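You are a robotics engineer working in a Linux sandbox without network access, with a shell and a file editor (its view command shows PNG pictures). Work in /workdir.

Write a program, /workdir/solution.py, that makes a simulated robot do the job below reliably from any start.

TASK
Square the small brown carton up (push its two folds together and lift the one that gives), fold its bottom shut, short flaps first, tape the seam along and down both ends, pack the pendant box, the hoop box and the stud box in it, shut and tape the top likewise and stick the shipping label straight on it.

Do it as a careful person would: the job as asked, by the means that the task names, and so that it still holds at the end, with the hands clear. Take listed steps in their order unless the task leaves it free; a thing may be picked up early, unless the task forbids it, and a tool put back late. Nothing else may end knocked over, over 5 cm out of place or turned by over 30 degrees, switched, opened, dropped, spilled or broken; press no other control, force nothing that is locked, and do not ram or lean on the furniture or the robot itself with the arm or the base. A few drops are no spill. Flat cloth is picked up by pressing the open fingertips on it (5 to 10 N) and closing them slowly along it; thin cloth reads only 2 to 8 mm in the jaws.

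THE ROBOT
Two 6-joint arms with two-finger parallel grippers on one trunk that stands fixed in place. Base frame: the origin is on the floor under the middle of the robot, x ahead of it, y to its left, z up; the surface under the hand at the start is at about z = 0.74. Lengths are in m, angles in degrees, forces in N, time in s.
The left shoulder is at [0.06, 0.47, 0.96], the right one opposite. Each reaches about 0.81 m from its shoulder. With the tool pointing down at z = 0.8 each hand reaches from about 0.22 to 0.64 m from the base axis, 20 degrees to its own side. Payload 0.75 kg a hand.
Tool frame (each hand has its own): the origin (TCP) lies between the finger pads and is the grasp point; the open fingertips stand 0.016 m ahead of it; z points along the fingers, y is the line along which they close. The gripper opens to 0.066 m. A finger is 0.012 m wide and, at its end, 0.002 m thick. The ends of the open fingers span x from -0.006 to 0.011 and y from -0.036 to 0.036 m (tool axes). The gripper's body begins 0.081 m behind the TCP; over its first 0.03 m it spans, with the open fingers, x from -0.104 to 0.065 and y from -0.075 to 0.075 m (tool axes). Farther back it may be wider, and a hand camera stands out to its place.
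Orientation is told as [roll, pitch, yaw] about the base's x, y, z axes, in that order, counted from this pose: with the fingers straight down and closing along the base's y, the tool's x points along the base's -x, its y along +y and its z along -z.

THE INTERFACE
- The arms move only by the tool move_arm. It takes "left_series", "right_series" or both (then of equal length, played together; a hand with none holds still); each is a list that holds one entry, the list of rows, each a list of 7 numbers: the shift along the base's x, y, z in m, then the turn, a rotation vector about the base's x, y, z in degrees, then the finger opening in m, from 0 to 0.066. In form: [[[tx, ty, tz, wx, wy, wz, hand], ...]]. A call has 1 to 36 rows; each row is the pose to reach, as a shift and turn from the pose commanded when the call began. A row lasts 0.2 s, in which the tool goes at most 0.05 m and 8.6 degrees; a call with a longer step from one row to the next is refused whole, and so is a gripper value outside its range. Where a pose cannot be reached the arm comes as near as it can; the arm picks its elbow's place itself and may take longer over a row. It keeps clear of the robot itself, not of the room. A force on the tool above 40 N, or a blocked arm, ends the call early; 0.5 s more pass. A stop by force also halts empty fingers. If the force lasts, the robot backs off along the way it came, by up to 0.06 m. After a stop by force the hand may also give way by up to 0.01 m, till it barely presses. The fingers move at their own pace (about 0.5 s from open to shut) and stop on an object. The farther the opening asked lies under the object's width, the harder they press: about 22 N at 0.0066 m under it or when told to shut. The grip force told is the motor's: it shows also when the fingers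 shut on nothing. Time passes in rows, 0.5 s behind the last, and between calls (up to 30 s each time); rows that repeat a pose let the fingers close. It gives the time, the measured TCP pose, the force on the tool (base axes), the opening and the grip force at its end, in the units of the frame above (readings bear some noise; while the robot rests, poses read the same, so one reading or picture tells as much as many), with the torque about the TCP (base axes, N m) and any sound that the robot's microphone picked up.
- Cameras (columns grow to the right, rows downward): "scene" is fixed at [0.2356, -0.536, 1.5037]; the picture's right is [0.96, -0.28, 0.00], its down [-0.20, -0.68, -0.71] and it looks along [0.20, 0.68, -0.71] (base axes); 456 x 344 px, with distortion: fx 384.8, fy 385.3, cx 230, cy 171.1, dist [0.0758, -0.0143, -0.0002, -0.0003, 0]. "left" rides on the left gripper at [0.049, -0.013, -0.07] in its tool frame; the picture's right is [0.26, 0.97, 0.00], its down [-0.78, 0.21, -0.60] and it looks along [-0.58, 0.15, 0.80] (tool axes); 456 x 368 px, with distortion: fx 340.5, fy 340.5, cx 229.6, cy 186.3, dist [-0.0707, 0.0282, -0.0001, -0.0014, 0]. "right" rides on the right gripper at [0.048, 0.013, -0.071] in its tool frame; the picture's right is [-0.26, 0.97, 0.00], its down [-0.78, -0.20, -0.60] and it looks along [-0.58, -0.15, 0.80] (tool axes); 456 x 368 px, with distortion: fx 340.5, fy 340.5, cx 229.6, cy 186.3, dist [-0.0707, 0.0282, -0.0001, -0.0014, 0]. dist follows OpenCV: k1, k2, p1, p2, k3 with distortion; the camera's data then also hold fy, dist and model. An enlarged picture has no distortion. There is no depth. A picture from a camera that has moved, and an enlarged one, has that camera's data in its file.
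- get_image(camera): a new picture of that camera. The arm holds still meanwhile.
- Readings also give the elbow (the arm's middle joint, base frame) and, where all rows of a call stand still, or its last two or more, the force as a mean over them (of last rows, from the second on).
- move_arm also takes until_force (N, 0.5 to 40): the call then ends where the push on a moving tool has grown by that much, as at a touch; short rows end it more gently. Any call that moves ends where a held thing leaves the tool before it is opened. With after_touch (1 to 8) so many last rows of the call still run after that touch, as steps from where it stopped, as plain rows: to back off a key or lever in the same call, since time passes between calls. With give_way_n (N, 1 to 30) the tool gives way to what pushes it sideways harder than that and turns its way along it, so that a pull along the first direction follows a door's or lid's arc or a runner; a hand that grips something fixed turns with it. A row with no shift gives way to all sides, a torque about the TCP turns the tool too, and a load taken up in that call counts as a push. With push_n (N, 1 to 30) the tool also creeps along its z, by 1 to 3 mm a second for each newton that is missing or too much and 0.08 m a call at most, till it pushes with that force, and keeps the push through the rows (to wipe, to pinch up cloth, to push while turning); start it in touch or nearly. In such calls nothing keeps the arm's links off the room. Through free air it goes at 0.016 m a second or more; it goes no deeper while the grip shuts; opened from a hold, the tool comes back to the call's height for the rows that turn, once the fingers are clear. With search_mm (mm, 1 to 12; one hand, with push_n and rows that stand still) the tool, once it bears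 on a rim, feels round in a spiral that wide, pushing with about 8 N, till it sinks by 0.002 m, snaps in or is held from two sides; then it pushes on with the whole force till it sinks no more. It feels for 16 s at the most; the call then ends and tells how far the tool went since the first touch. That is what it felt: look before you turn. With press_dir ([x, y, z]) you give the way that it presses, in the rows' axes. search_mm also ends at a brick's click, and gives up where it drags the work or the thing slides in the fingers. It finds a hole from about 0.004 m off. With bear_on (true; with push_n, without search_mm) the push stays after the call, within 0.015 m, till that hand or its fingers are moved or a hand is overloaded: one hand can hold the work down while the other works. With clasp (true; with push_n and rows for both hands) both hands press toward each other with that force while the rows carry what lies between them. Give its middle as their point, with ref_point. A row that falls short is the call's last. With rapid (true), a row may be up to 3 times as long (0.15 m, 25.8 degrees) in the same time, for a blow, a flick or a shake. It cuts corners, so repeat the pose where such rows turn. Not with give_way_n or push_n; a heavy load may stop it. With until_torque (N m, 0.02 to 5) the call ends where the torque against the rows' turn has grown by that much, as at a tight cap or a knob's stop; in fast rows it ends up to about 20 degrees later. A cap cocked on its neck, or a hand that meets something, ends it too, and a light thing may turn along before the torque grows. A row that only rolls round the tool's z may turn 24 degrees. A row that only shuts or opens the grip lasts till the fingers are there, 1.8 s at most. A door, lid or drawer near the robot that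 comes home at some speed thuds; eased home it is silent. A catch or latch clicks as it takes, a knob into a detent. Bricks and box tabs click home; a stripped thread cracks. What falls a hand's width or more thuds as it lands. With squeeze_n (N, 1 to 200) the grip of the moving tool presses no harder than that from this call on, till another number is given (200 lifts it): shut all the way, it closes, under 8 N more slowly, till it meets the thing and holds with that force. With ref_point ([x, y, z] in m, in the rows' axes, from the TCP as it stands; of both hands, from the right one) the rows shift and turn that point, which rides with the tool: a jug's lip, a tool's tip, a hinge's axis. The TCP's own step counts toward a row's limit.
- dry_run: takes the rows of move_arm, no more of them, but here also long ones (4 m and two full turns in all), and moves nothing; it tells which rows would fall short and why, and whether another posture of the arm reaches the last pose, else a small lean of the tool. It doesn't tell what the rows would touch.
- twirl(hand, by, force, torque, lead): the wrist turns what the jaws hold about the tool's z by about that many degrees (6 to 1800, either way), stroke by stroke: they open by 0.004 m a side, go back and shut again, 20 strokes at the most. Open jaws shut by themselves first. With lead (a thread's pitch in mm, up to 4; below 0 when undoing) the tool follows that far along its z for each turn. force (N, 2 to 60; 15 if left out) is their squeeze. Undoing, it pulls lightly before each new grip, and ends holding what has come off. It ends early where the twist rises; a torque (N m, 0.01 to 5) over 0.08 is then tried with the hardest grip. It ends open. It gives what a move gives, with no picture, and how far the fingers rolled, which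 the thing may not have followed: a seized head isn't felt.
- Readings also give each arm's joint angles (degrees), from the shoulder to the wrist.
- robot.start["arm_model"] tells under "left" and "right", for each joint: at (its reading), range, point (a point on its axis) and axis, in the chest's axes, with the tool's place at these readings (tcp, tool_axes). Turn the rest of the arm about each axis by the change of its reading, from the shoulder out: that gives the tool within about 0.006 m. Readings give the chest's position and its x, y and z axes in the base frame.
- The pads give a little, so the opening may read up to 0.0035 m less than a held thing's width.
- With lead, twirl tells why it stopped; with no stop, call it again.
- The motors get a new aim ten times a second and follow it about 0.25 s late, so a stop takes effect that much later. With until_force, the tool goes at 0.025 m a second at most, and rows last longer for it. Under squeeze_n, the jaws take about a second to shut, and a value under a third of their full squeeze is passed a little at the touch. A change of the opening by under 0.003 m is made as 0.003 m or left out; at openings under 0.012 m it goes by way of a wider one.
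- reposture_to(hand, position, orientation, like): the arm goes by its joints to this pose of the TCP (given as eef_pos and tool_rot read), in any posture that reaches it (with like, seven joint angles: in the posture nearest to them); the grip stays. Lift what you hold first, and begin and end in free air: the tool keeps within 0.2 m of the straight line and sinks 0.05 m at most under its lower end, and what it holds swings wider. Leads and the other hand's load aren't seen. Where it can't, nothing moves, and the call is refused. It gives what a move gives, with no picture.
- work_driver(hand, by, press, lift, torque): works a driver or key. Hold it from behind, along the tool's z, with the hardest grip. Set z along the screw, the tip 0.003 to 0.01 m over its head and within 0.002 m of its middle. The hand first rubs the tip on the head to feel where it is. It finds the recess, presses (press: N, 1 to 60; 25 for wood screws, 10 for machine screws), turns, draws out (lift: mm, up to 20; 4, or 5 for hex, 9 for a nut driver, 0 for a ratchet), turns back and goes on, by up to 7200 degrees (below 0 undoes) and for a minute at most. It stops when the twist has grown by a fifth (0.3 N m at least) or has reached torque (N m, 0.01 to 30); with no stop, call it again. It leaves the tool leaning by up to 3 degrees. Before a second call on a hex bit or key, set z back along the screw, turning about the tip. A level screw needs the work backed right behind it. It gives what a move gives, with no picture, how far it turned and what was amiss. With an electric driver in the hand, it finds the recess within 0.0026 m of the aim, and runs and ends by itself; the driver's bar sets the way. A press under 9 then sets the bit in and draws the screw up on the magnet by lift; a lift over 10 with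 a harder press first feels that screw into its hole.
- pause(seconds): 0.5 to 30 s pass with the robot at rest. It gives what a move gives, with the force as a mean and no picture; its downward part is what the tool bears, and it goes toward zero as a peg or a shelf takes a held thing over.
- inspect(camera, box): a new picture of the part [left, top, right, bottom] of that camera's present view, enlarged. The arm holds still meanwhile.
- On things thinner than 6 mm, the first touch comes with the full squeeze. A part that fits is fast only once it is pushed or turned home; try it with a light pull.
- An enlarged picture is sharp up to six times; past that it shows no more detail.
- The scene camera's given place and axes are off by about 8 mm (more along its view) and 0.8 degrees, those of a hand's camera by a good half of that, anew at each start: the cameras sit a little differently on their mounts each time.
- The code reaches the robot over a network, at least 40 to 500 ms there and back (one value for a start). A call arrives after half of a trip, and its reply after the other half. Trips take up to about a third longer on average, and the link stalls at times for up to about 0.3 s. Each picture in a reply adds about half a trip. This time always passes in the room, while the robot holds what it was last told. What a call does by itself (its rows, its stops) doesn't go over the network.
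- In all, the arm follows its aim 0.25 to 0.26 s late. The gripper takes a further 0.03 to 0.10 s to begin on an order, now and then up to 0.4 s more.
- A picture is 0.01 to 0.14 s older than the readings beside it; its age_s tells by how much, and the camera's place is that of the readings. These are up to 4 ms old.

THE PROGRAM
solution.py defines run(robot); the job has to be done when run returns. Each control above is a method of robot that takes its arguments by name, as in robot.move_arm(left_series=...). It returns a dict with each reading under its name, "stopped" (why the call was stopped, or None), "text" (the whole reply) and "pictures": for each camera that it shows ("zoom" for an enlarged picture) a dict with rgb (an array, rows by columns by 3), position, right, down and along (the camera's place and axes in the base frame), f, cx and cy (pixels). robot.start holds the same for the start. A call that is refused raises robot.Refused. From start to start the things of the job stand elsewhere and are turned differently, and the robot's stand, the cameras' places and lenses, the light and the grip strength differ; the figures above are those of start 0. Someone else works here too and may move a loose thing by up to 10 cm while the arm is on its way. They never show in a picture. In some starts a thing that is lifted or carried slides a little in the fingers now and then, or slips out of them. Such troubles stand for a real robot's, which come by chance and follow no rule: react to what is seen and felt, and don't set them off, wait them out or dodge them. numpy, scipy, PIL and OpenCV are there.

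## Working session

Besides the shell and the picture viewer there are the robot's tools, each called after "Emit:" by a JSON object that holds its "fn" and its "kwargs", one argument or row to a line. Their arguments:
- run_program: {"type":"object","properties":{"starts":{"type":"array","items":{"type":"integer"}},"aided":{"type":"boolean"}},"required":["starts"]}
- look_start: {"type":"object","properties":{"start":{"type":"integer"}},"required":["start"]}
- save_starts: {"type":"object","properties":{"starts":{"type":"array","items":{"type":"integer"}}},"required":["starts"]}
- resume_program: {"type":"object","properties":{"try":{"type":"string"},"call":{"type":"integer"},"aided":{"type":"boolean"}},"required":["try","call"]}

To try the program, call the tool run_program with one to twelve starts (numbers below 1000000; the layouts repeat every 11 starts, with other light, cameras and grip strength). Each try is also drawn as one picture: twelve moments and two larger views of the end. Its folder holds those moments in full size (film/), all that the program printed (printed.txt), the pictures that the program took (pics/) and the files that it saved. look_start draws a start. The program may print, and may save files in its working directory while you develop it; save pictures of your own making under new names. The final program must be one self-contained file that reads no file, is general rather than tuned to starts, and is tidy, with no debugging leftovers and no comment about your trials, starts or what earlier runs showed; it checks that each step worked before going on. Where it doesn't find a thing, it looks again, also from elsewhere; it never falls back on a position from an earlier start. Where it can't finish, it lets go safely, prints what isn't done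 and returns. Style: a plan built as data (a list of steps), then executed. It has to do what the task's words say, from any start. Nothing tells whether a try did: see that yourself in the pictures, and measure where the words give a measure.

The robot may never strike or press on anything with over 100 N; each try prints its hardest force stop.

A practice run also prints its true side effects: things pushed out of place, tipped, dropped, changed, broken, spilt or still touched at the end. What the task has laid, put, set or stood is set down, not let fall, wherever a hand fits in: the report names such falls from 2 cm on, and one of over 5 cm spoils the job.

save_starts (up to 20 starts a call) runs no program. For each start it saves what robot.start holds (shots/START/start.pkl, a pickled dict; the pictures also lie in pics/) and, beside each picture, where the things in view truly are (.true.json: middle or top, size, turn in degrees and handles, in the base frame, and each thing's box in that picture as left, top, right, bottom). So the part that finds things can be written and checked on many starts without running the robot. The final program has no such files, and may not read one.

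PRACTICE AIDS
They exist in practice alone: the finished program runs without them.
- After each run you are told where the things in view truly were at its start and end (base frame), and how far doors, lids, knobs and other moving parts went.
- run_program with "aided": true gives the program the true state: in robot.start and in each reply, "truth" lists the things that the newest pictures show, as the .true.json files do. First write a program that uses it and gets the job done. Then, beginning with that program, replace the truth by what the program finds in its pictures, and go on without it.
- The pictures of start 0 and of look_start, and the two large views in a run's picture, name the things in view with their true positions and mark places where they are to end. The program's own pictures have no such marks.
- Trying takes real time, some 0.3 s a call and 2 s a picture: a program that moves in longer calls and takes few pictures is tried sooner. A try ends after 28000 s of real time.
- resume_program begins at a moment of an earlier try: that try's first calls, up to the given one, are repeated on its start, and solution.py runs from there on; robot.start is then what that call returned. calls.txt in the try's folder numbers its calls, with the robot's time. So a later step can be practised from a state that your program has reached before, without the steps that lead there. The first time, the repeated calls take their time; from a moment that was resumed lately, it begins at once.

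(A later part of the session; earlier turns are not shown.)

```bash
cd /workdir && ls && wc -l src/* && cat dev/lg.sh && dev/lg.sh 128_start1010 | head -120
```

```text
dev
pics
runs
shots
solution.py
src
start0
     5 src/0_head.txt
   446 src/a_motion.py
   213 src/b_sight.py
   151 src/c_fit.py
   253 src/d_things.py
   226 src/e_job.py
    65 src/f_boxes.py
   137 src/g_erect.py
   148 src/g_fold.py
   113 src/h_move.py
   264 src/i_tape.py
    61 src/j_pack.py
   124 src/k_label.py
    48 src/y_plan.py
  2254 total
#!/bin/bash
# compact taping log
grep -vE "^(==|resumed)|refined|  fold " runs/$1/log.txt | sed -E 's/ axis u,z.*//; s/ +/ /g; s/\[ /[/g; s/ \]/]/g; s/0\././g; s/ F \[[^]]*\] roller/ T/; s/(err \[[^]]*\]) \[[^]]*\]/\1/; s/^ # [0-9]+ heard:/ #/; s/ right r / R/; s/ w \.[0-9]+$//' | awk '/^ #|^ R\[/{printf "%s",$0; next} {printf "\n%s",$0} END{print ""}' | cut -c1-170

gauge .1 [-.01 .001 .] | pend q.80 1mm -0d | hoop q.74 1mm 0d | stud q.85 2mm -0d | labe q.67 3mm 0d | tape q.83 6mm 1d | cart q.57 3mm 1d
edge .240 tip [.6 .087] leaflet .68 display .55
 f7 hoop b sr q.74 [.353 -.091] [153] err [1, 1, 1] 0s
 f8 hoop b r q.83 [.314 -.599] [90] err [2, 1, 0] 0s
 f9 pendan sr q.73 [.383 .048] [23] err [2, 4, 1] 0s
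 f10 pendan r q.84 [.313 -.493] [88] err [1, 1, 0] 0s
 f11 stud b sr q.82 [.529 -.008] [48] err [0, 1, 0] 0s
 f12 stud b s q.91 [.316 -.383] [90] err [3, 2, 1] 0s
 f13 carton s q.75 [.378 .344] [-91, 1] err [1, -2, 0, -1] 0s
 f14 carton sl q.63 [.378 .349] [-91, 1] err [1, 3, 0, -1] 1s
 f15 carton sl q.63 [.354 .052] [-82, 1] err [2, -1, 0, -1] 1s
 f16 carton sl q.71 [.354 .051] [-82, 0] err [2, -2, 0, -2] 1s
 f17 carton sl q.70 [.347 .034] [-84, 1] err [1, 1, 0, -1] 1s
 f18 carton sr q.62 [.351 .039] [-83, 27] err [1, -3, 0, 1] 8s
 f19 carton s q.58 [.348 .08] [-83, 81] err [2, -1, 0, 1] 4s
 f20 carton s q.63 [.348 .081] [-83, 81] err [2, 0, 0, 0] 0s
 f21 carton s q.54 [.399 .121] [-102, 90, 1, 0, 0, 1] err [4, 0, 0, 1, 1, 0, 0, 1] 0s
 f22 carton s q.56 [.398 .119] [-102, 89, 0, 1, 1, 1] err [3, -1, 0, 0, 0, 0, 0, 1] 0s
 f23 carton slr q.49 [.398 .12] [-102, 88, 0, 1, -1, 1] err [3, 0, 0, -1, 0, 1, -1, 1] 1s
 f24 carton slr q.52 [.404 .144] [-101, 88, 53, 96, 0, -1] err [0, 1, 0, 1, 1, -1, 0, 0] 1s
 f25 carton sr q.50 [.404 .145] [-101, 87, 95, 95, 1, -2] err [0, 2, 1, -1, 0, -1, 1, -1] 1s
 f26 carton sr q.65 [.406 .144] [-101, 88, 92, 97, 55, 0] err [2, 0, 0, 1, -4, 0, 0, 0] 1s
 f27 carton sr q.59 [.405 .142] [-101, 88, 90, 88, 89, -4] err [-3, 0, 0, 1, 0, -2, -1, -3] 1s
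 f28 carton s q.67 [.407 .14] [-102, 87, 89, 90, 53, 34] err [2, 0, 0, -1, 1, 2, 0, 1] 0s
 f29 carton s q.63 [.407 .14] [-102, 87, 89, 91, 53, 34] err [2, 0, 0, -1, 1, 2, 0, 1] 0s
 f30 carton s q.62 [.4 .118] [-102, 89, 89, 92, 48, 34] err [2, 0, 0, 0, 2, 6, 0, 1] 0s
 f31 tape g s q.79 [.477 .621] [9] err [3, 0, -1] 0s
 taken, grip 33 roller [-471 101 -125] err [-3 10 8] th -16
 sight grip [-.09 -.026 -.003] tau 50 roller [143 10 -20] err [-12 -17 4] th 8
 sight grip [-.085 -.026 -.003] tau 49 roller [143 10 -21] err [-12 -22 10] th 8
 f32 carton s q.64 [.4 .119] [-102, 90, 89, 93, 48, 34] err [2, 0, 0, 1, 1, 6, 1, 1] 0s
 f33 carton s q.54 [.4 .118] [-102, 89, 90, 91, 91, 91] err [2, 0, 0, 0, 0, 1, 2, 0] 0s
 380 [.13 -.052 8.] T [147 17 -58] err [-17 -21 9] th 11 R[.405 .123 .917] lag [4 10 47] F [-1 -1 19]
 382 [.116 -.052 8. 3.] T [119 24 -54] err [-19 -21 9] th 7 R[.405 .123 .917] lag [4 10 47] F [0 0 20]
 384 [.116 -.052 8. 5.6] T [117 24 -54] err [-22 -22 10] th 3 R[.405 .123 .917] lag [4 10 47] F [-1 0 18]
 386 [.116 -.006 8. 5.6] T [116 23 -10] err [-22 -22 11] th 3 R[.405 .123 .918] lag [4 10 47] F [-1 0 20]
 388 [.135 -.006 8.] T [157 14 -13] err [-22 -18 8] th 13 R[.405 .123 .918] lag [5 10 47] F [-1 -1 19]
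 390 [.13 -.052 8.] T [152 18 -57] err [-21 -22 8] th 13 R[.405 .123 .918] lag [5 9 47] F [-1 0 19]
 392 [.116 -.052 8. 3.] T [118 25 -55] err [-21 -22 10] th 7 R[.405 .123 .918] lag [5 9 47] F [0 -2 19]
 394 [.13 -.052 8.] T [150 20 -60] err [-22 -19 9] th 13 R[.406 .123 .918] lag [5 9 47] F [0 -1 18]
 396 [.116 -.052 8. 3.] T [118 29 -55] err [-21 -21 8] th 7 R[.406 .122 .918] lag [5 9 47] F [0 0 19]
 398 [.116 -.052 8. 7.1] T [115 26 -58] err [-27 -18 14] th 2 R[.406 .122 .918] lag [5 9 47] F [0 -1 20]
 400 [.116 -.006 8. 7.1] T [117 30 -12] err [-31 -23 14] th 3 R[.406 .122 .918] lag [5 9 47] F [-1 -1 19]
 402 [.135 -.006 8.] T [158 21 -15] err [-22 -22 10] th 13 R[.406 .122 .918] lag [5 9 47] F [0 0 19]
 404 [.13 -.052 8.] T [152 23 -60] err [-23 -22 9] th 13 R[.406 .122 .918] lag [5 9 47] F [0 -1 21]
 406 [.116 -.052 8. 3.] T [117 30 -57] err [-21 -21 11] th 7 R[.406 .122 .918] lag [5 9 47] F [0 0 19]
 408 [.13 -.052 8.] T [153 3 -60] err [-21 -22 10] th 13 R[.406 .122 .918] lag [5 9 47] F [0 0 19]
 410 [.116 -.052 8. 3.] T [117 10 -57] err [-21 -21 11] th 7 R[.406 .122 .918] lag [5 9 47] F [-1 0 19]
 412 [.116 -.052 8. 7.1] T [117 11 -59] err [-28 -22 15] th 2 R[.406 .122 .918] lag [5 9 47] F [-1 -1 20] # rip
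 414 [.116 -.006 8. 7.1] T [116 11 -13] err [-27 -23 15] th 2 R[.406 .122 .918] lag [5 9 47] F [0 0 20]
 416 [.1 .022 1.] T [121 4 16] err [-23 -22 10] th 15 R[.406 .122 .918] lag [5 9 47] F [0 -2 20]
 418 [.085 .022 12.] T [106 25 16] err [-24 -22 9] th 17 R[.406 .122 .918] lag [5 9 47] F [1 0 19]
 420 [.079 .02 12.] T [102 29 15] err [-23 -23 10] th 17 R[.406 .122 .918] lag [5 9 47] F [0 0 20] # rip
 422 [.079 .012 12. . 12.] T [117 5 -9] err [-27 -21 11] th 17 R[.406 .122 .918] lag [5 9 47] F [0 -1 20] # rip
 424 [.072 .012 14. . 12.] T [114 2 -21] err [-29 -22 9] th 19 R[.406 .122 .918] lag [5 9 47] F [0 -1 19]
RETRY 424 ('start_tape',) Failed('the roller is not on the top') i:195 i:202
 c [.398 .119 .861] yaw -102 phi 90 bB:90 fB:88 lB:90 rB:90 # snap
 f34 carton s q.63 [.39 .148] [-96, 90, 90, 90, 89, 93] err [2, -1, 1, 0, 1, 0, 0, 3] 0s
 f35 carton s q.62 [.39 .148] [-96, 89, 90, 90, 91, 92] err [3, -1, 0, 0, 0, 0, 2, 3] 0s
 f36 carton s q.59 [.401 .117] [-101, 89, 91, 90, 89, 95] err [2, -1, 0, 0, 1, 0, 0, 6] 0s
 f37 tape g s q.77 [.504 .612] [2] err [3, 0, -1] 0s
 f38 tape g s q.76 [.504 .612] [2] err [3, 0, -1] 0s
 taken, grip 32 roller [-475 124 -120] err [-3 12 6] th -16
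 sight grip [-.081 -.023 -.003] tau 50 roller [141 7 -9] err [-8 -21 3] th 9
 sight grip [-.077 -.022 -.002] tau 49 roller [138 7 -10] err [-8 -21 8] th 8
 f39 carton s q.55 [.401 .117] [-101, 89, 92, 90, 88, 96] err [2, -1, 0, 0, 2, 0, -1, 7] 0s
RETRY 493 ('hold_top',) Failed('reposture_to is refused: it found no way there; nothing moved') i:133 i:118 a:374 a:416 a:430 a:430 a:430 a:424 a:274
 c [.399 .118 .861] yaw -101 phi 90 bB:89 fB:89 lB:90 rB:90
 f40 carton s q.66 [.401 .117] [-101, 89, 92, 90, 89, 88] err [2, -1, 0, 0, 2, 0, 1, -1] 0s
 f41 tape g s q.75 [.491 .612] [2] err [2, 0, -1] 0s
 taken, grip 32 roller [-470 113 -122] err [-3 10 6] th -15
 sight grip [-.083 -.025 -.] tau 52 roller [143 6 -8] err [-7 -8 -1] th 9
 sight grip [-.084 -.027 .003] tau 55 roller [144 7 -8] err [-5 2 -1] th 9
 f42 carton s q.62 [.401 .117] [-101, 89, 93, 90, 89, 88] err [2, -1, 0, 0, 3, 1, 0, -1] 0s
 f43 carton s q.54 [.401 .117] [-101, 89, 91, 90, 91, 90] err [2, -1, 0, 0, 1, 0, 2, 0] 0s
 543 [.13 -.052 8.] T [139 -10 -51] err [-10 8 0] th 10 R[.406 .123 .917] lag [4 12 47] F [-3 -9 20] # rip
 545 [.116 -.052 8. 3.] T [115 -6 -46] err [-12 8 0] th 6 R[.406 .124 .917] lag [4 12 47] F [-3 -7 19]
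 547 [.116 -.052 8. 5.6] T [116 -6 -47] err [-17 7 2] th 3 R[.406 .124 .917] lag [4 12 47] F [-1 -6 19] # rip
 549 [.116 -.006 8. 5.6] T [114 -8 0] err [-18 8 2] th 3 R[.406 .124 .917] lag [4 12 47] F [-2 -6 19]
 551 [.1 .022 1.] T [114 -10 25] err [-14 6 1] th 13 R[.405 .124 .917] lag [4 12 47] F [-1 -6 20]
 553 [.085 .022 12.] T [97 -2 25] err [-13 7 0] th 15 R[.405 .124 .917] lag [4 12 47] F [-1 -4 20]
 555 [.079 .02 12.] T [91 -1 23] err [-13 8 0] th 15 R[.405 .124 .917] lag [4 12 47] F [-1 -4 19] # rip
 557 [.079 .012 12. . 12.] T [88 -6 12] err [-14 7 -1] th 14 R[.405 .124 .917] lag [4 12 47] F [-1 -4 19]
 559 [.072 .012 14. . 12.] T [85 -8 11] err [-13 8 -1] th 16 R[.404 .125 .918] lag [3 13 47] F [-1 0 19] # rip, rip
 563 [.035 .012 18. . 12.] T [43 -8 12] err [-13 8 -2] th 18 # rip, rip
 565 [-.015 .012 24. . 12.] T [-11 -6 12] err [-12 6 -2] th 21 # rip, rip
 567 [-.07 .012 38. . 12.] T [-68 -4 13] err [-12 7 -4] th 30
 f44 carton sr q.49 [.399 .118] [-102, 90, 90, 90, 89, 90] err [1, -1, 0, 1, 0, 0, -1, 0] 1s # rip
 578 [-.122 -.003 63.] T [-120 4 0] err [-9 7 -7] th 63 R[.398 .09 .918] lag [5 8 45] F [0 -4 21]
 580 [-.13 -.014 63.] T [-128 3 -11] err [-7 8 -6] th 63 R[.398 .091 .918] lag [5 8 45] F [-1 -5 20] # rip
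 582 [-.116 -.014 63. -3.] T [-116 3 -16] err [-4 7 -1] th 64 R[.398 .091 .918] lag [4 8 45] F [-1 -4 20] # rip
 584 [-.116 -.014 63. -6.6] T [-114 -1 -19] err [1 7 5] th 65 R[.398 .091 .918] lag [4 8 45] F [-1 -3 19] # rip
 586 [-.116 -.041 63. -6.6] T [-114 -1 -45] err [3 7 7] th 65 R[.398 .091 .918] lag [4 8 45] F [-1 -2 20]
 588 [-.116 -.041 5. -6.6] T [-115 -1 -45] err [6 6 8] th 53 R[.398 .091 .918] lag [4 8 45] F [-1 -3 20] # snap
 590 [-.116 -.041 38. -6.6] T [-114 -2 -40] err [8 6 7] th 43 R[.397 .091 .918] lag [4 8 45] F [-1 -2 20]
 f45 carton s q.50 [.4 .117] [-101, 90, 90, 89, 84, 67] err [3, 0, 0, 0, 0, -1, -6, -23] 0s
 f46 tape g sl q.58 [.492 .611] [3] err [3, 1, 1] 3s
END t 1022
```

```bash
cd /workdir && cat src/i_tape.py
```

```text
# ---------------------------------------------------------------- taping

PINCH = HANDLE + [0.01, 0, -0.013]      # where the fingertips hold the gun
NOSE = np.array([0.12, -0.06, -0.027])  # the corner on which it pivots as it is lifted
HANG = 50                               # it turns in the fingers till its handle rests on the gripper, at this lean
GUN_GRIPS = list(itertools.product((12, 6, 18), (0, 6, -6, 12, -12)))     # the hand's lean and swing
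GRIP_STIFFNESS = 0.14                   # N m for each degree that the gun bends in the fingers
RADIUS = 0.0125                         # of the roller
ROLL_FORCES = 12, 15                    # with which it is pressed on the seam: at first, and once that has left it bare
DRIFT = 0.008                           # it moves so far toward the robot as the soft arm presses it on
WALL = HALF_LONG + CARD + RADIUS
WALL_AIM = {1: -0.001, -1: 0.006}       # across the seam, where it is set on the right and left walls, for it drifts there too
GUN_BALLS = np.array([(0, 0, 0, .06), (.06, -.04, 0, .032), (.105, -.057, -.014, .019), (.105, -.057, .014, .019),
                      *[(x, -.027, 0, .018) for x in (-.08, -.11, -.14, -.172)]])


class Taping(Folding):
    gun_home = None     # where the gun lay at first, and how it was taken up there
    hold = None         # the pose, force and point with which the right hand bears on the carton
    roll_force = ROLL_FORCES[0]

    def gun_route(self, values, lean, swing):
        """From above the handle, to the grip, and up with the gun."""
        flat, axes = spin(values[2] + swing), tilt(values[2] + swing, lean, 180)
        nose = at_height(values, GUN_LEVEL) + spin(values[2]) @ PINCH + flat @ (NOSE - PINCH)
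        arch = [by_tip(nose + flat @ pitch(rise) @ (PINCH - NOSE), axes) for rise in np.linspace(0, HANG - lean, 4)]
        return [(arch[0][0] + 0.06 * UP, axes, 0.05), *arch, (arch[-1][0] + 0.03 * UP, axes)]

    def holds_gun(self):
        return 0.015 < self.left.width < 0.03

    def take_gun(self):
        bot, left = self.bot, self.left
        self.park(self.right)
        _, poses = self.approach(self.gun, lambda _, *grip: self.gun_route(self.gun.values, *grip),
                                 [(left, *grip) for grip in GUN_GRIPS], ['table'])
        bot.fly(left, (poses[1][0] + 0.03 * UP,), step=0.015)
        bot.settle({left: left.p})
        bot.go(left, poses[1], step=0.008)
        bot.grip(left, 0, squeeze_n=12)
        bot.go(left, *poses[2:], step=0.012)
        bot.grip(left, 0, squeeze_n=200)
        self.gun_home = self.gun_home or (self.gun.values, poses, left.q)
        left.taken = self.gun_home[1:]
        if not self.holds_gun():
            raise Failed('the tape gun is not in the hand')
        del bot.blocks['tape gun']
        self.hold_gun(PINCH - TIP * tilt(0, HANG, 180)[:, 2], tilt(0, HANG, 180))

    def hold_gun(self, place, axes):
        """Notes the pose of the tool in the axes of the gun."""
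        self.gun_grip, self.left.load = (place, axes), np.c_[(GUN_BALLS[:, :3] - place) @ axes, GUN_BALLS[:, 3]]

    def held_gun(self):
        """The hub and the axes of the gun in the hand."""
        axes = self.left.rot @ self.gun_grip[1].T
        return self.left.pos - axes @ self.gun_grip[0], axes

    def sight_gun(self, view, spread):
        """Sees how the gun sits in the fingers. The spread is that of its shift and turn about the grip."""
        left, (hub, axes) = self.left, self.held_gun()

        def pose(values):
            turned = axes @ turn(values[3:])
            return hub + axes @ (PINCH + values[:3]) - turned @ PINCH, turned

        def shape(values):
            return placed(GUN, *pose(values))

        guesses = np.vstack([np.zeros(6), *[1.4 * sense * np.diag(spread)[[0, 2, 4]] for sense in (1, -1)]])
        fits = [fit([view], shape, fit([view], shape, guess, spread), spread) for guess in guesses]
        hub, axes = pose(max(fits, key=lambda values: agreement([view], shape(values)) - norm(values / spread) / 100))
        self.hold_gun((left.pos - hub) @ axes, axes.T @ left.rot)

    def roller(self):
        """Where the roller is: along the seam, across it and above the top."""
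        hub, axes = self.held_gun()
        return (hub + axes @ ROLLER - self.on_carton(0, 0, 1.5 * CARD)) @ self.carton.axes

    def at_roller(self, u, z, lean, inward=0.0, down=0.0):
        """The pose that has the roller so far along the seam and above the top, the handle leaning ahead (more, where the arm
        would else be stretched), and the roller pushing toward the left and down with those forces."""
        along = self.carton.axes[:, 0]
        roller, force = self.on_carton(u, self.aside, z + self.above + 1.5 * CARD), -inward * along - down * UP
        for more in range(0, 21, 2):
            axes = frame(-self.carton.axes[:, 1], sin(lean + more) * along - cos(lean + more) * UP)
            axes = axes @ spin(np.cross(axes @ (ROLLER - PINCH), force) @ axes[:, 2] / GRIP_STIFFNESS)
            pose = self.left.pressing((roller + axes @ (self.gun_grip[0] - ROLLER), axes @ self.gun_grip[1]), force, roller)
            if any(q[2] > 36 for q in self.left.postures(*pose)):
                break
        return pose

    @property
    def tab(self):
        """How far the tape goes down the ends: on the top seam, till it meets that of the bottom."""
        return 0.052 if self.carton.legs else 0.044

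    def raise_gun(self):
        """Brings the gun upright to the carton's right end."""
        self.aside, self.above, self.hold = 0, 0, None
        self.bot.travel(self.left, [self.at_roller(0.14, 0, 10), self.at_roller(0.135, -self.tab, 8)], ['carton'])
        self.sight_gun(self.eyes.look(self.left), [0.008, 0.002, 0.002, 3, 5, 4])
        self.sight_gun(self.eyes.zoom(self.held_gun()[0], 0.16), [0.003, 0.002, 0.005, 2, 2, 1])
        self.bot.fly(self.left, self.at_roller(0.15, 0.04, 10), step=0.015)

    def press_top(self, u, stops):
        """The right finger comes down on the top through stops (across, up and lean) and bears on it beside the seam."""
        bot, right = self.bot, self.right

        def route(hand, swing):
            return [flank(self.on_carton(u, n, z), self.carton.values[2] + 90 + swing, lean, 0) for n, z, lean in (*stops, (0.018, 0.006, 66))]

        bent = [(right, swing) for swing in range(10, 41, 5) if any(q[2] > 36 for q in right.postures(*route(right, swing)[-1][:2]))]
        poses = route(*self.choose(route, bent, ['carton']) or (right, 40))
        for force in (20, 15, 10):
            bot.travel(right, poses, ['carton'])
            bot.fly(right, poses[1], step=0.015)
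            bot.settle({right: right.p})
            self.hold = poses[-1], -force * UP, self.on_carton(u, 0.018, 0.006)
            try:
                bot.go(right, *poses[2:-1], right.pressing(*self.hold), step=0.008, swing=3)
                return self.watch(90, 90, (90, 25, 90), (90, 25, 90), plain=0.46)
            except Failed:
                self.let_top_go()
        raise Failed('the right hand cannot bear on the carton')

    def hold_top(self):
        """A finger lies across both long flaps and holds them shut and the carton in its place."""
        for reach in (0, 0.006, 0.01):
            self.find(self.carton, ())
            self.press_top(-0.01, [(0.03, 0.09, 66), (0.053 + reach, 0.074, 63), (0.053 + reach, 0.06, 63),
                                   (0.034 + reach, 0.04, 68), (0.024, 0.02, 70), (0.02, 0.012, 68)])
            if self.carton.folds[2:].min() > 60:
                return
            self.let_top_go()
            self.carton.values[6:] = 50, 35
        raise Failed('the long flaps do not stay under the finger')

    def let_top_go(self):
        right, axes, self.hold = self.right, self.right.rot, None
        aways = [(right.pos + 0.06 * UP - 0.06 * self.carton.axes[:, 1], tilt(heading(axes[:, 2]) + swing, 56, 180)) for swing in (0, 6, 12, 18)]
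        away = next((pose for pose in aways if any(q[2] > 28 for q in right.postures(*pose))), aways[-1])
        self.bot.go(right, (right.pos + 0.012 * UP, axes), away, step=0.012, swing=3)

    def roll(self, *stops):
        """Takes the roller through stops. Gives what is heard: the tape rips as it comes off its roll and snaps as it parts."""
        self.bot.heard = ''
        for _ in range(3):
            tracks = {self.left: [self.at_roller(*stop) for stop in stops]}
            if self.hold:
                tracks[self.right] = [self.right.pressing(*self.hold)]
            try:
                self.bot.play(tracks, step=0.007, swing=2.5)
                break
            except Failed as trouble:
                print(f'roll: {trouble}')
                if not (self.hold and 'right hand' in str(trouble)):
                    break
                self.hold, stops = (self.hold[0], 0.75 * self.hold[1], self.hold[2]), stops[-1:]
        if not self.holds_gun():
            raise Failed('the tape gun has slipped out of the hand')
        return self.bot.heard

    def steer(self, across=0.002, gain=0.7):
        """Aims the next moves back at the seam."""
        self.aside = np.clip(self.aside - gain * (self.roller()[1] - across), -0.025, 0.025)

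    def tape_wall(self, end, lean, start, stop, force):
        """Rolls over an end wall in line with the seam. Unless the tape is heard to come off its roll, does so again,
        harder and further to either side."""
        for more, aside in ((0, 0), (1.5, 0.009), (1.5, -0.009), (3, 0), (3, 0.018), (3, -0.018)):
            across = WALL_AIM[end] + aside
            for _ in range(3):
                self.roll((end * 0.13, start, lean))
                if self.roll((end * WALL, start, lean, end * 3)) or abs(self.roller()[1] - across) < 0.004:
                    break
                self.steer(across, 1)
            if 'rip' in ''.join([self.roll((end * WALL, z, lean, end * (force + more))) for z in (start, stop)]):
                return force + more
            self.roll((end * 0.135, stop, lean))
        raise Failed('the tape does not stick to the wall')

    def start_tape(self):
        """Sticks the tape's end on the right wall and rolls up over the edge."""
        self.bot.fly(self.left, self.at_roller(0.15, 0, 10), self.at_roller(0.135, -self.tab, 8), step=0.01)
        self.steer(-0.004)
        self.tape_wall(1, 8, -self.tab, -0.006, 5.6)
        self.roll((0.112, 0.012, 9, 2), (0.1, 0.022, 10))
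        for u, z in ((0.085, 0.022), (0.079, 0.02)):
            self.steer(DRIFT, 0.8)
            self.roll((u, z, 12))
        for u, lean in ((0.079, 12), (0.072, 14)):
            self.tape_top(u, lean)

    def tape_top(self, u, lean):
        """Rolls along the top, and notes at what height the roller seems to lie on it."""
        heard = self.roll((u, RADIUS, lean, 0, self.roll_force))
        self.above = self.roller()[2] - RADIUS
        if self.above < -0.011:
            raise Failed('the roller is not on the top')
        return heard

    def run_tape(self):
        """Rolls along the seam, and the right hand takes hold again behind the gun."""
        self.let_top_go()
        for u, lean in ((0.035, 18), (-0.015, 24), (-0.07, 38)):
            self.steer(gain=0.5)
            if 'rip' not in self.tape_top(u, lean):
                self.roll_force = ROLL_FORCES[1]
                raise Failed('no tape comes off the roll')
        self.press_top(0.025, [(0, 0.06, 66), (0.018, 0.025, 66)])

    def cut_tape(self, z, force):
        """Tilts the blade into the tape, and again lower on the wall unless it snaps."""
        for lower in (0, 0.01, 0.02):
            if lower:
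                self.roll((-WALL, z, 63, -force), (-WALL, z - lower, 63, -force))
            if any(self.roll((-WALL, z - lower, lean, -force)).endswith('snap') for lean in (50, 38, 30, 24)):
                return
        raise Failed('the tape is not cut')

    def end_tape(self):
        """Rolls over the left edge and down the wall, and cuts the tape there."""
        self.steer()
        self.roll((-0.078, RADIUS, 50, 0, 8), (-0.09, RADIUS, 58, 0, 6), (-0.11, 0.003, 61), (-0.122, -0.003, 63))
        self.steer(0.011)
        self.cut_tape(0.011 - self.tab, self.tape_wall(-1, 63, -0.014, 0.011 - self.tab, 6.6))
        self.bot.fly(self.left, self.at_roller(-0.15, -0.03, 42), self.at_roller(-0.19, 0.03, 42), step=0.012)
        self.let_top_go()
        self.park(self.right)

    def lay_gun(self):
        """Lays the gun down where it was, nose first. Whether it lies right is seen later."""
        try:
            self.put_back(self.left)
            self.park()
        except Failed as trouble:
            print(f'lay_gun: {trouble}')
            self.let_go()

    def check_tape(self):
        """Looks whether the seam is covered from edge to edge: the tape has more colour than the card beside it."""
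        views = self.overview(self.carton)
        self.carton.update(views, far=False)
        points = np.array([[self.on_carton(u, n, 1.5 * CARD) for u in np.linspace(-0.094, 0.094, 25)] for n in (-0.05, -0.01, 0.01, 0.05)])
        taped = bare = 0
        for view in views:
            pixels = view.project(points)
            shown = (view.shows(pixels) & ~view.at(view.arms, pixels)).all(0)
            gain = [-0.5, 0.5, 0.5, -0.5] @ view.at(view.tones, pixels)[..., 1:].sum(-1)
            taped, bare = taped | shown & (gain > 0.2), bare | shown & (abs(gain) < 0.12)
        if np.any(bare & ~taped):
            self.roll_force = ROLL_FORCES[1]
            raise Failed('a part of the seam is bare')

    def restore_gun(self):
        """Sees that the gun lies where it was, and lays it down anew if not."""
        self.find(self.gun)
        if np.any(abs(self.gun.values - self.gun_home[0]) > [0.03, 0.03, 20]):
            self.take_gun()
            self.lay_gun()
            raise Failed('the tape gun did not lie where it was')
```

```bash
cd /workdir && ls runs/128_start1010/ && ls runs/128_start1010/pics | tr '\n' ' ' | cut -c1-3000; grep -n "inspect" runs/128_start1010/calls.txt | head -40 | cut -c1-140
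```

```text
calls.txt
film
film.png
find_007.pkl
find_008.pkl
find_009.pkl
find_010.pkl
find_011.pkl
find_012.pkl
find_013.pkl
find_014.pkl
find_015.pkl
find_016.pkl
find_017.pkl
find_018.pkl
find_019.pkl
find_020.pkl
find_021.pkl
find_022.pkl
find_023.pkl
find_024.pkl
find_025.pkl
find_026.pkl
find_027.pkl
find_028.pkl
find_029.pkl
find_030.pkl
find_031.pkl
find_032.pkl
find_033.pkl
find_034.pkl
find_035.pkl
find_036.pkl
find_037.pkl
find_038.pkl
find_039.pkl
find_040.pkl
find_041.pkl
find_042.pkl
find_043.pkl
find_044.pkl
find_045.pkl
find_046.pkl
gun_361.pkl
gun_361.png
gun_362.pkl
gun_362.png
gun_481.pkl
gun_481.png
gun_482.pkl
gun_482.png
gun_524.pkl
gun_524.png
gun_525.pkl
gun_525.png
log.txt
mark_00_157.90_0.2425_-0.6086.pkl
mark_01_239.30_0.2570_-0.6210.pkl
mark_02_241.40_0.2573_-0.6209.pkl
mark_03_282.10_0.3258_-0.6228.pkl
mark_04_335.80_0.3533_-0.2504.pkl
mark_05_381.60_0.3340_-0.2098.pkl
mark_06_421.10_0.4777_-0.0466.pkl
mark_07_433.30_0.2535_-0.6212.pkl
mark_08_467.20_0.4319_0.0593.pkl
mark_09_494.30_0.4550_-0.0192.pkl
mark_10_521.10_0.4323_0.1038.pkl
mark_11_556.60_0.2550_-0.6230.pkl
mark_12_585.10_0.4570_-0.0439.pkl
mark_12_777.10_0.4567_-0.0432.pkl
mark_12_859.60_0.2538_-0.6238.pkl
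mark_13_613.30_0.4636_-0.6188.pkl
mark_13_803.70_0.4874_-0.6193.pkl
mark_13_879.90_0.4735_-0.6236.pkl
mark_14_623.90_0.3772_-0.6188.pkl
mark_14_814.60_0.3820_-0.6193.pkl
mark_14_890.60_0.3797_-0.6237.pkl
mark_15_658.70_0.3774_0.1337.pkl
mark_15_914.30_0.3813_0.1340.pkl
mark_16_937.70_0.3918_0.1354.pkl
mark_17_963.00_0.4394_0.1007.pkl
mark_18_994.50_0.4779_-0.6212.pkl
mark_19_1014.70_0.2559_-0.6208.pkl
mark_20_1016.90_0.2555_-0.6208.pkl
mark_21_1022.50_0.2551_-0.6208.pkl
pics
printed.txt
solution.py
000_left.json 000_left.png 000_right.json 000_right.png 000_scene.json 000_scene.png 001_scene.json 001_scene.png 008_zoom.json 008_zoom.png 009_zoom.json 009_zoom.png 010_zoom.json 010_zoom.png 011_zoom.json 011_zoom.png 015_left.json 015_left.png 019_left.json 019_left.png 021_left.json 021_left.png 027_left.json 027_left.png 036_left.json 036_left.png 040_left.json 040_left.png 042_left.json 042_left.png 046_left.json 046_left.png 051_left.json 051_left.png 053_left.json 053_left.png 060_right.json 060_right.png 063_right.json 063_right.png 066_right.json 066_right.png 072_right.json 072_right.png 081_right.json 081_right.png 085_right.json 085_right.png 087_right.json 087_right.png 091_right.json 091_right.png 096_right.json 096_right.png 098_right.json 098_right.png 107_zoom.json 107_zoom.png 108_right.json 108_right.png 121_right.json 121_right.png 126_zoom.json 126_zoom.png 127_right.json 127_right.png 141_right.json 141_right.png 144_zoom.json 144_zoom.png 145_right.json 145_right.png 159_zoom.json 159_zoom.png 164_zoom.json 164_zoom.png 168_zoom.json 168_zoom.png 169_left.json 169_left.png 178_zoom.json 178_zoom.png 179_left.json 179_left.png 181_zoom.json 181_zoom.png 182_left.json 182_left.png 191_zoom.json 191_zoom.png 192_left.json 192_left.png 228_zoom.json 228_zoom.png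 229_right.json 229_right.png 253_zoom.json 253_zoom.png 264_zoom.json 264_zoom.png 277_zoom.json 277_zoom.png 284_zoom.json 284_zoom.png 293_zoom.json 293_zoom.png 294_left.json 294_left.png 295_right.json 295_right.png 310_zoom.json 310_zoom.png 311_left.json 311_left.png 312_right.json 312_right.png 324_zoom.json 324_zoom.png 325_right.json 325_right.png 335_zoom.json 335_zoom.png 336_right.json 336_right.png 342_zoom.json 342_zoom.png 343_right.json 343_right.png 363_zoom.json 363_zoom.png 371_zoom.json 371_zoom.png 383_zoom.json 383_zoom.png 393_zoom.json 393_zoom.png 400_left.json 400_left.png 405_left.json 405_left.png 406_zoom.json 406_zoom.png 410_zoom.json 410_zoom.png 422_zoom.json 422_zoom.png 426_zoom.json 426_zoom.png 428_zoom.json 428_zoom.png 430_zoom.json 430_zoom.png 432_zoom.json 432_zoom.png 434_zoom.json 434_zoom.png 436_zoom.json 436_zoom.png 438_zoom.json 438_zoom.png 440_zoom.json 440_zoom.png 442_zoom.json 442_zoom.png 444_zoom.json 444_zoom.png 446_zoom.json 446_zoom.png 448_zoom.json 448_zoom.png 451_zoom.json 451_zoom.png 453_zoom.json 453_zoom.png 455_zoom.json 455_zoom.png 457_zoom.json 457_zoom.png 459_zoom.json 459_zoom.png 461_zoom.json 461_zoom.png 463_zoom.json 463_zoom.png 465_zoom.json 465_zoom.png 467_zoom.json 467_zoom.png 469_zoom.json 469_zoom.png 471_zoom.json 471_zoom.png 472_scene.json 472_scene.png 488_zoom.json 488_zoom.png 496_zoom.json 496_zoom.png 508_zoom.json 508_zoom.png 515_zoom.json 515_zoom.png 517_zoom.json 517_zoom.png 525_left.json 525_left.png 530_left.json 530_left.png 531_zoom.json 531_zoom.png 534_zoom.json 534_zoom.png 547_scene.json 547_scene.png 560_zoom.json 560_zoom.png 565_zoom.json 565_zoom.png 573_l
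7:7 8.7 s inspect
8:8 9.2 s inspect
9:9 9.7 s inspect
10:10 10.2 s inspect
87:87 162.3 s inspect
103:103 187.8 s inspect
119:119 213.3 s inspect
132:132 232.9 s inspect
137:137 239.7 s inspect
140:140 245.6 s inspect
149:149 262.0 s inspect
152:152 266.8 s inspect
161:161 279.6 s inspect
195:195 326.2 s inspect
218:218 375.7 s inspect
228:228 396.3 s inspect
240:240 419.2 s inspect
246:246 429.7 s inspect
255:255 446.0 s inspect
271:271 471.0 s inspect
284:284 491.2 s inspect
294:294 509.3 s inspect
301:301 518.5 s inspect
321:321 552.6 s inspect
328:328 566.3 s inspect
340:340 583.2 s inspect
349:349 598.8 s inspect
362:362 620.5 s inspect
365:365 624.3 s inspect
376:376 656.7 s inspect
380:380 663.3 s inspect
382:382 665.3 s inspect
384:384 667.2 s inspect
386:386 670.0 s inspect
388:388 672.3 s inspect
390:390 675.1 s inspect
392:392 677.0 s inspect
394:394 679.1 s inspect
396:396 681.1 s inspect
398:398 683.3 s inspect
```

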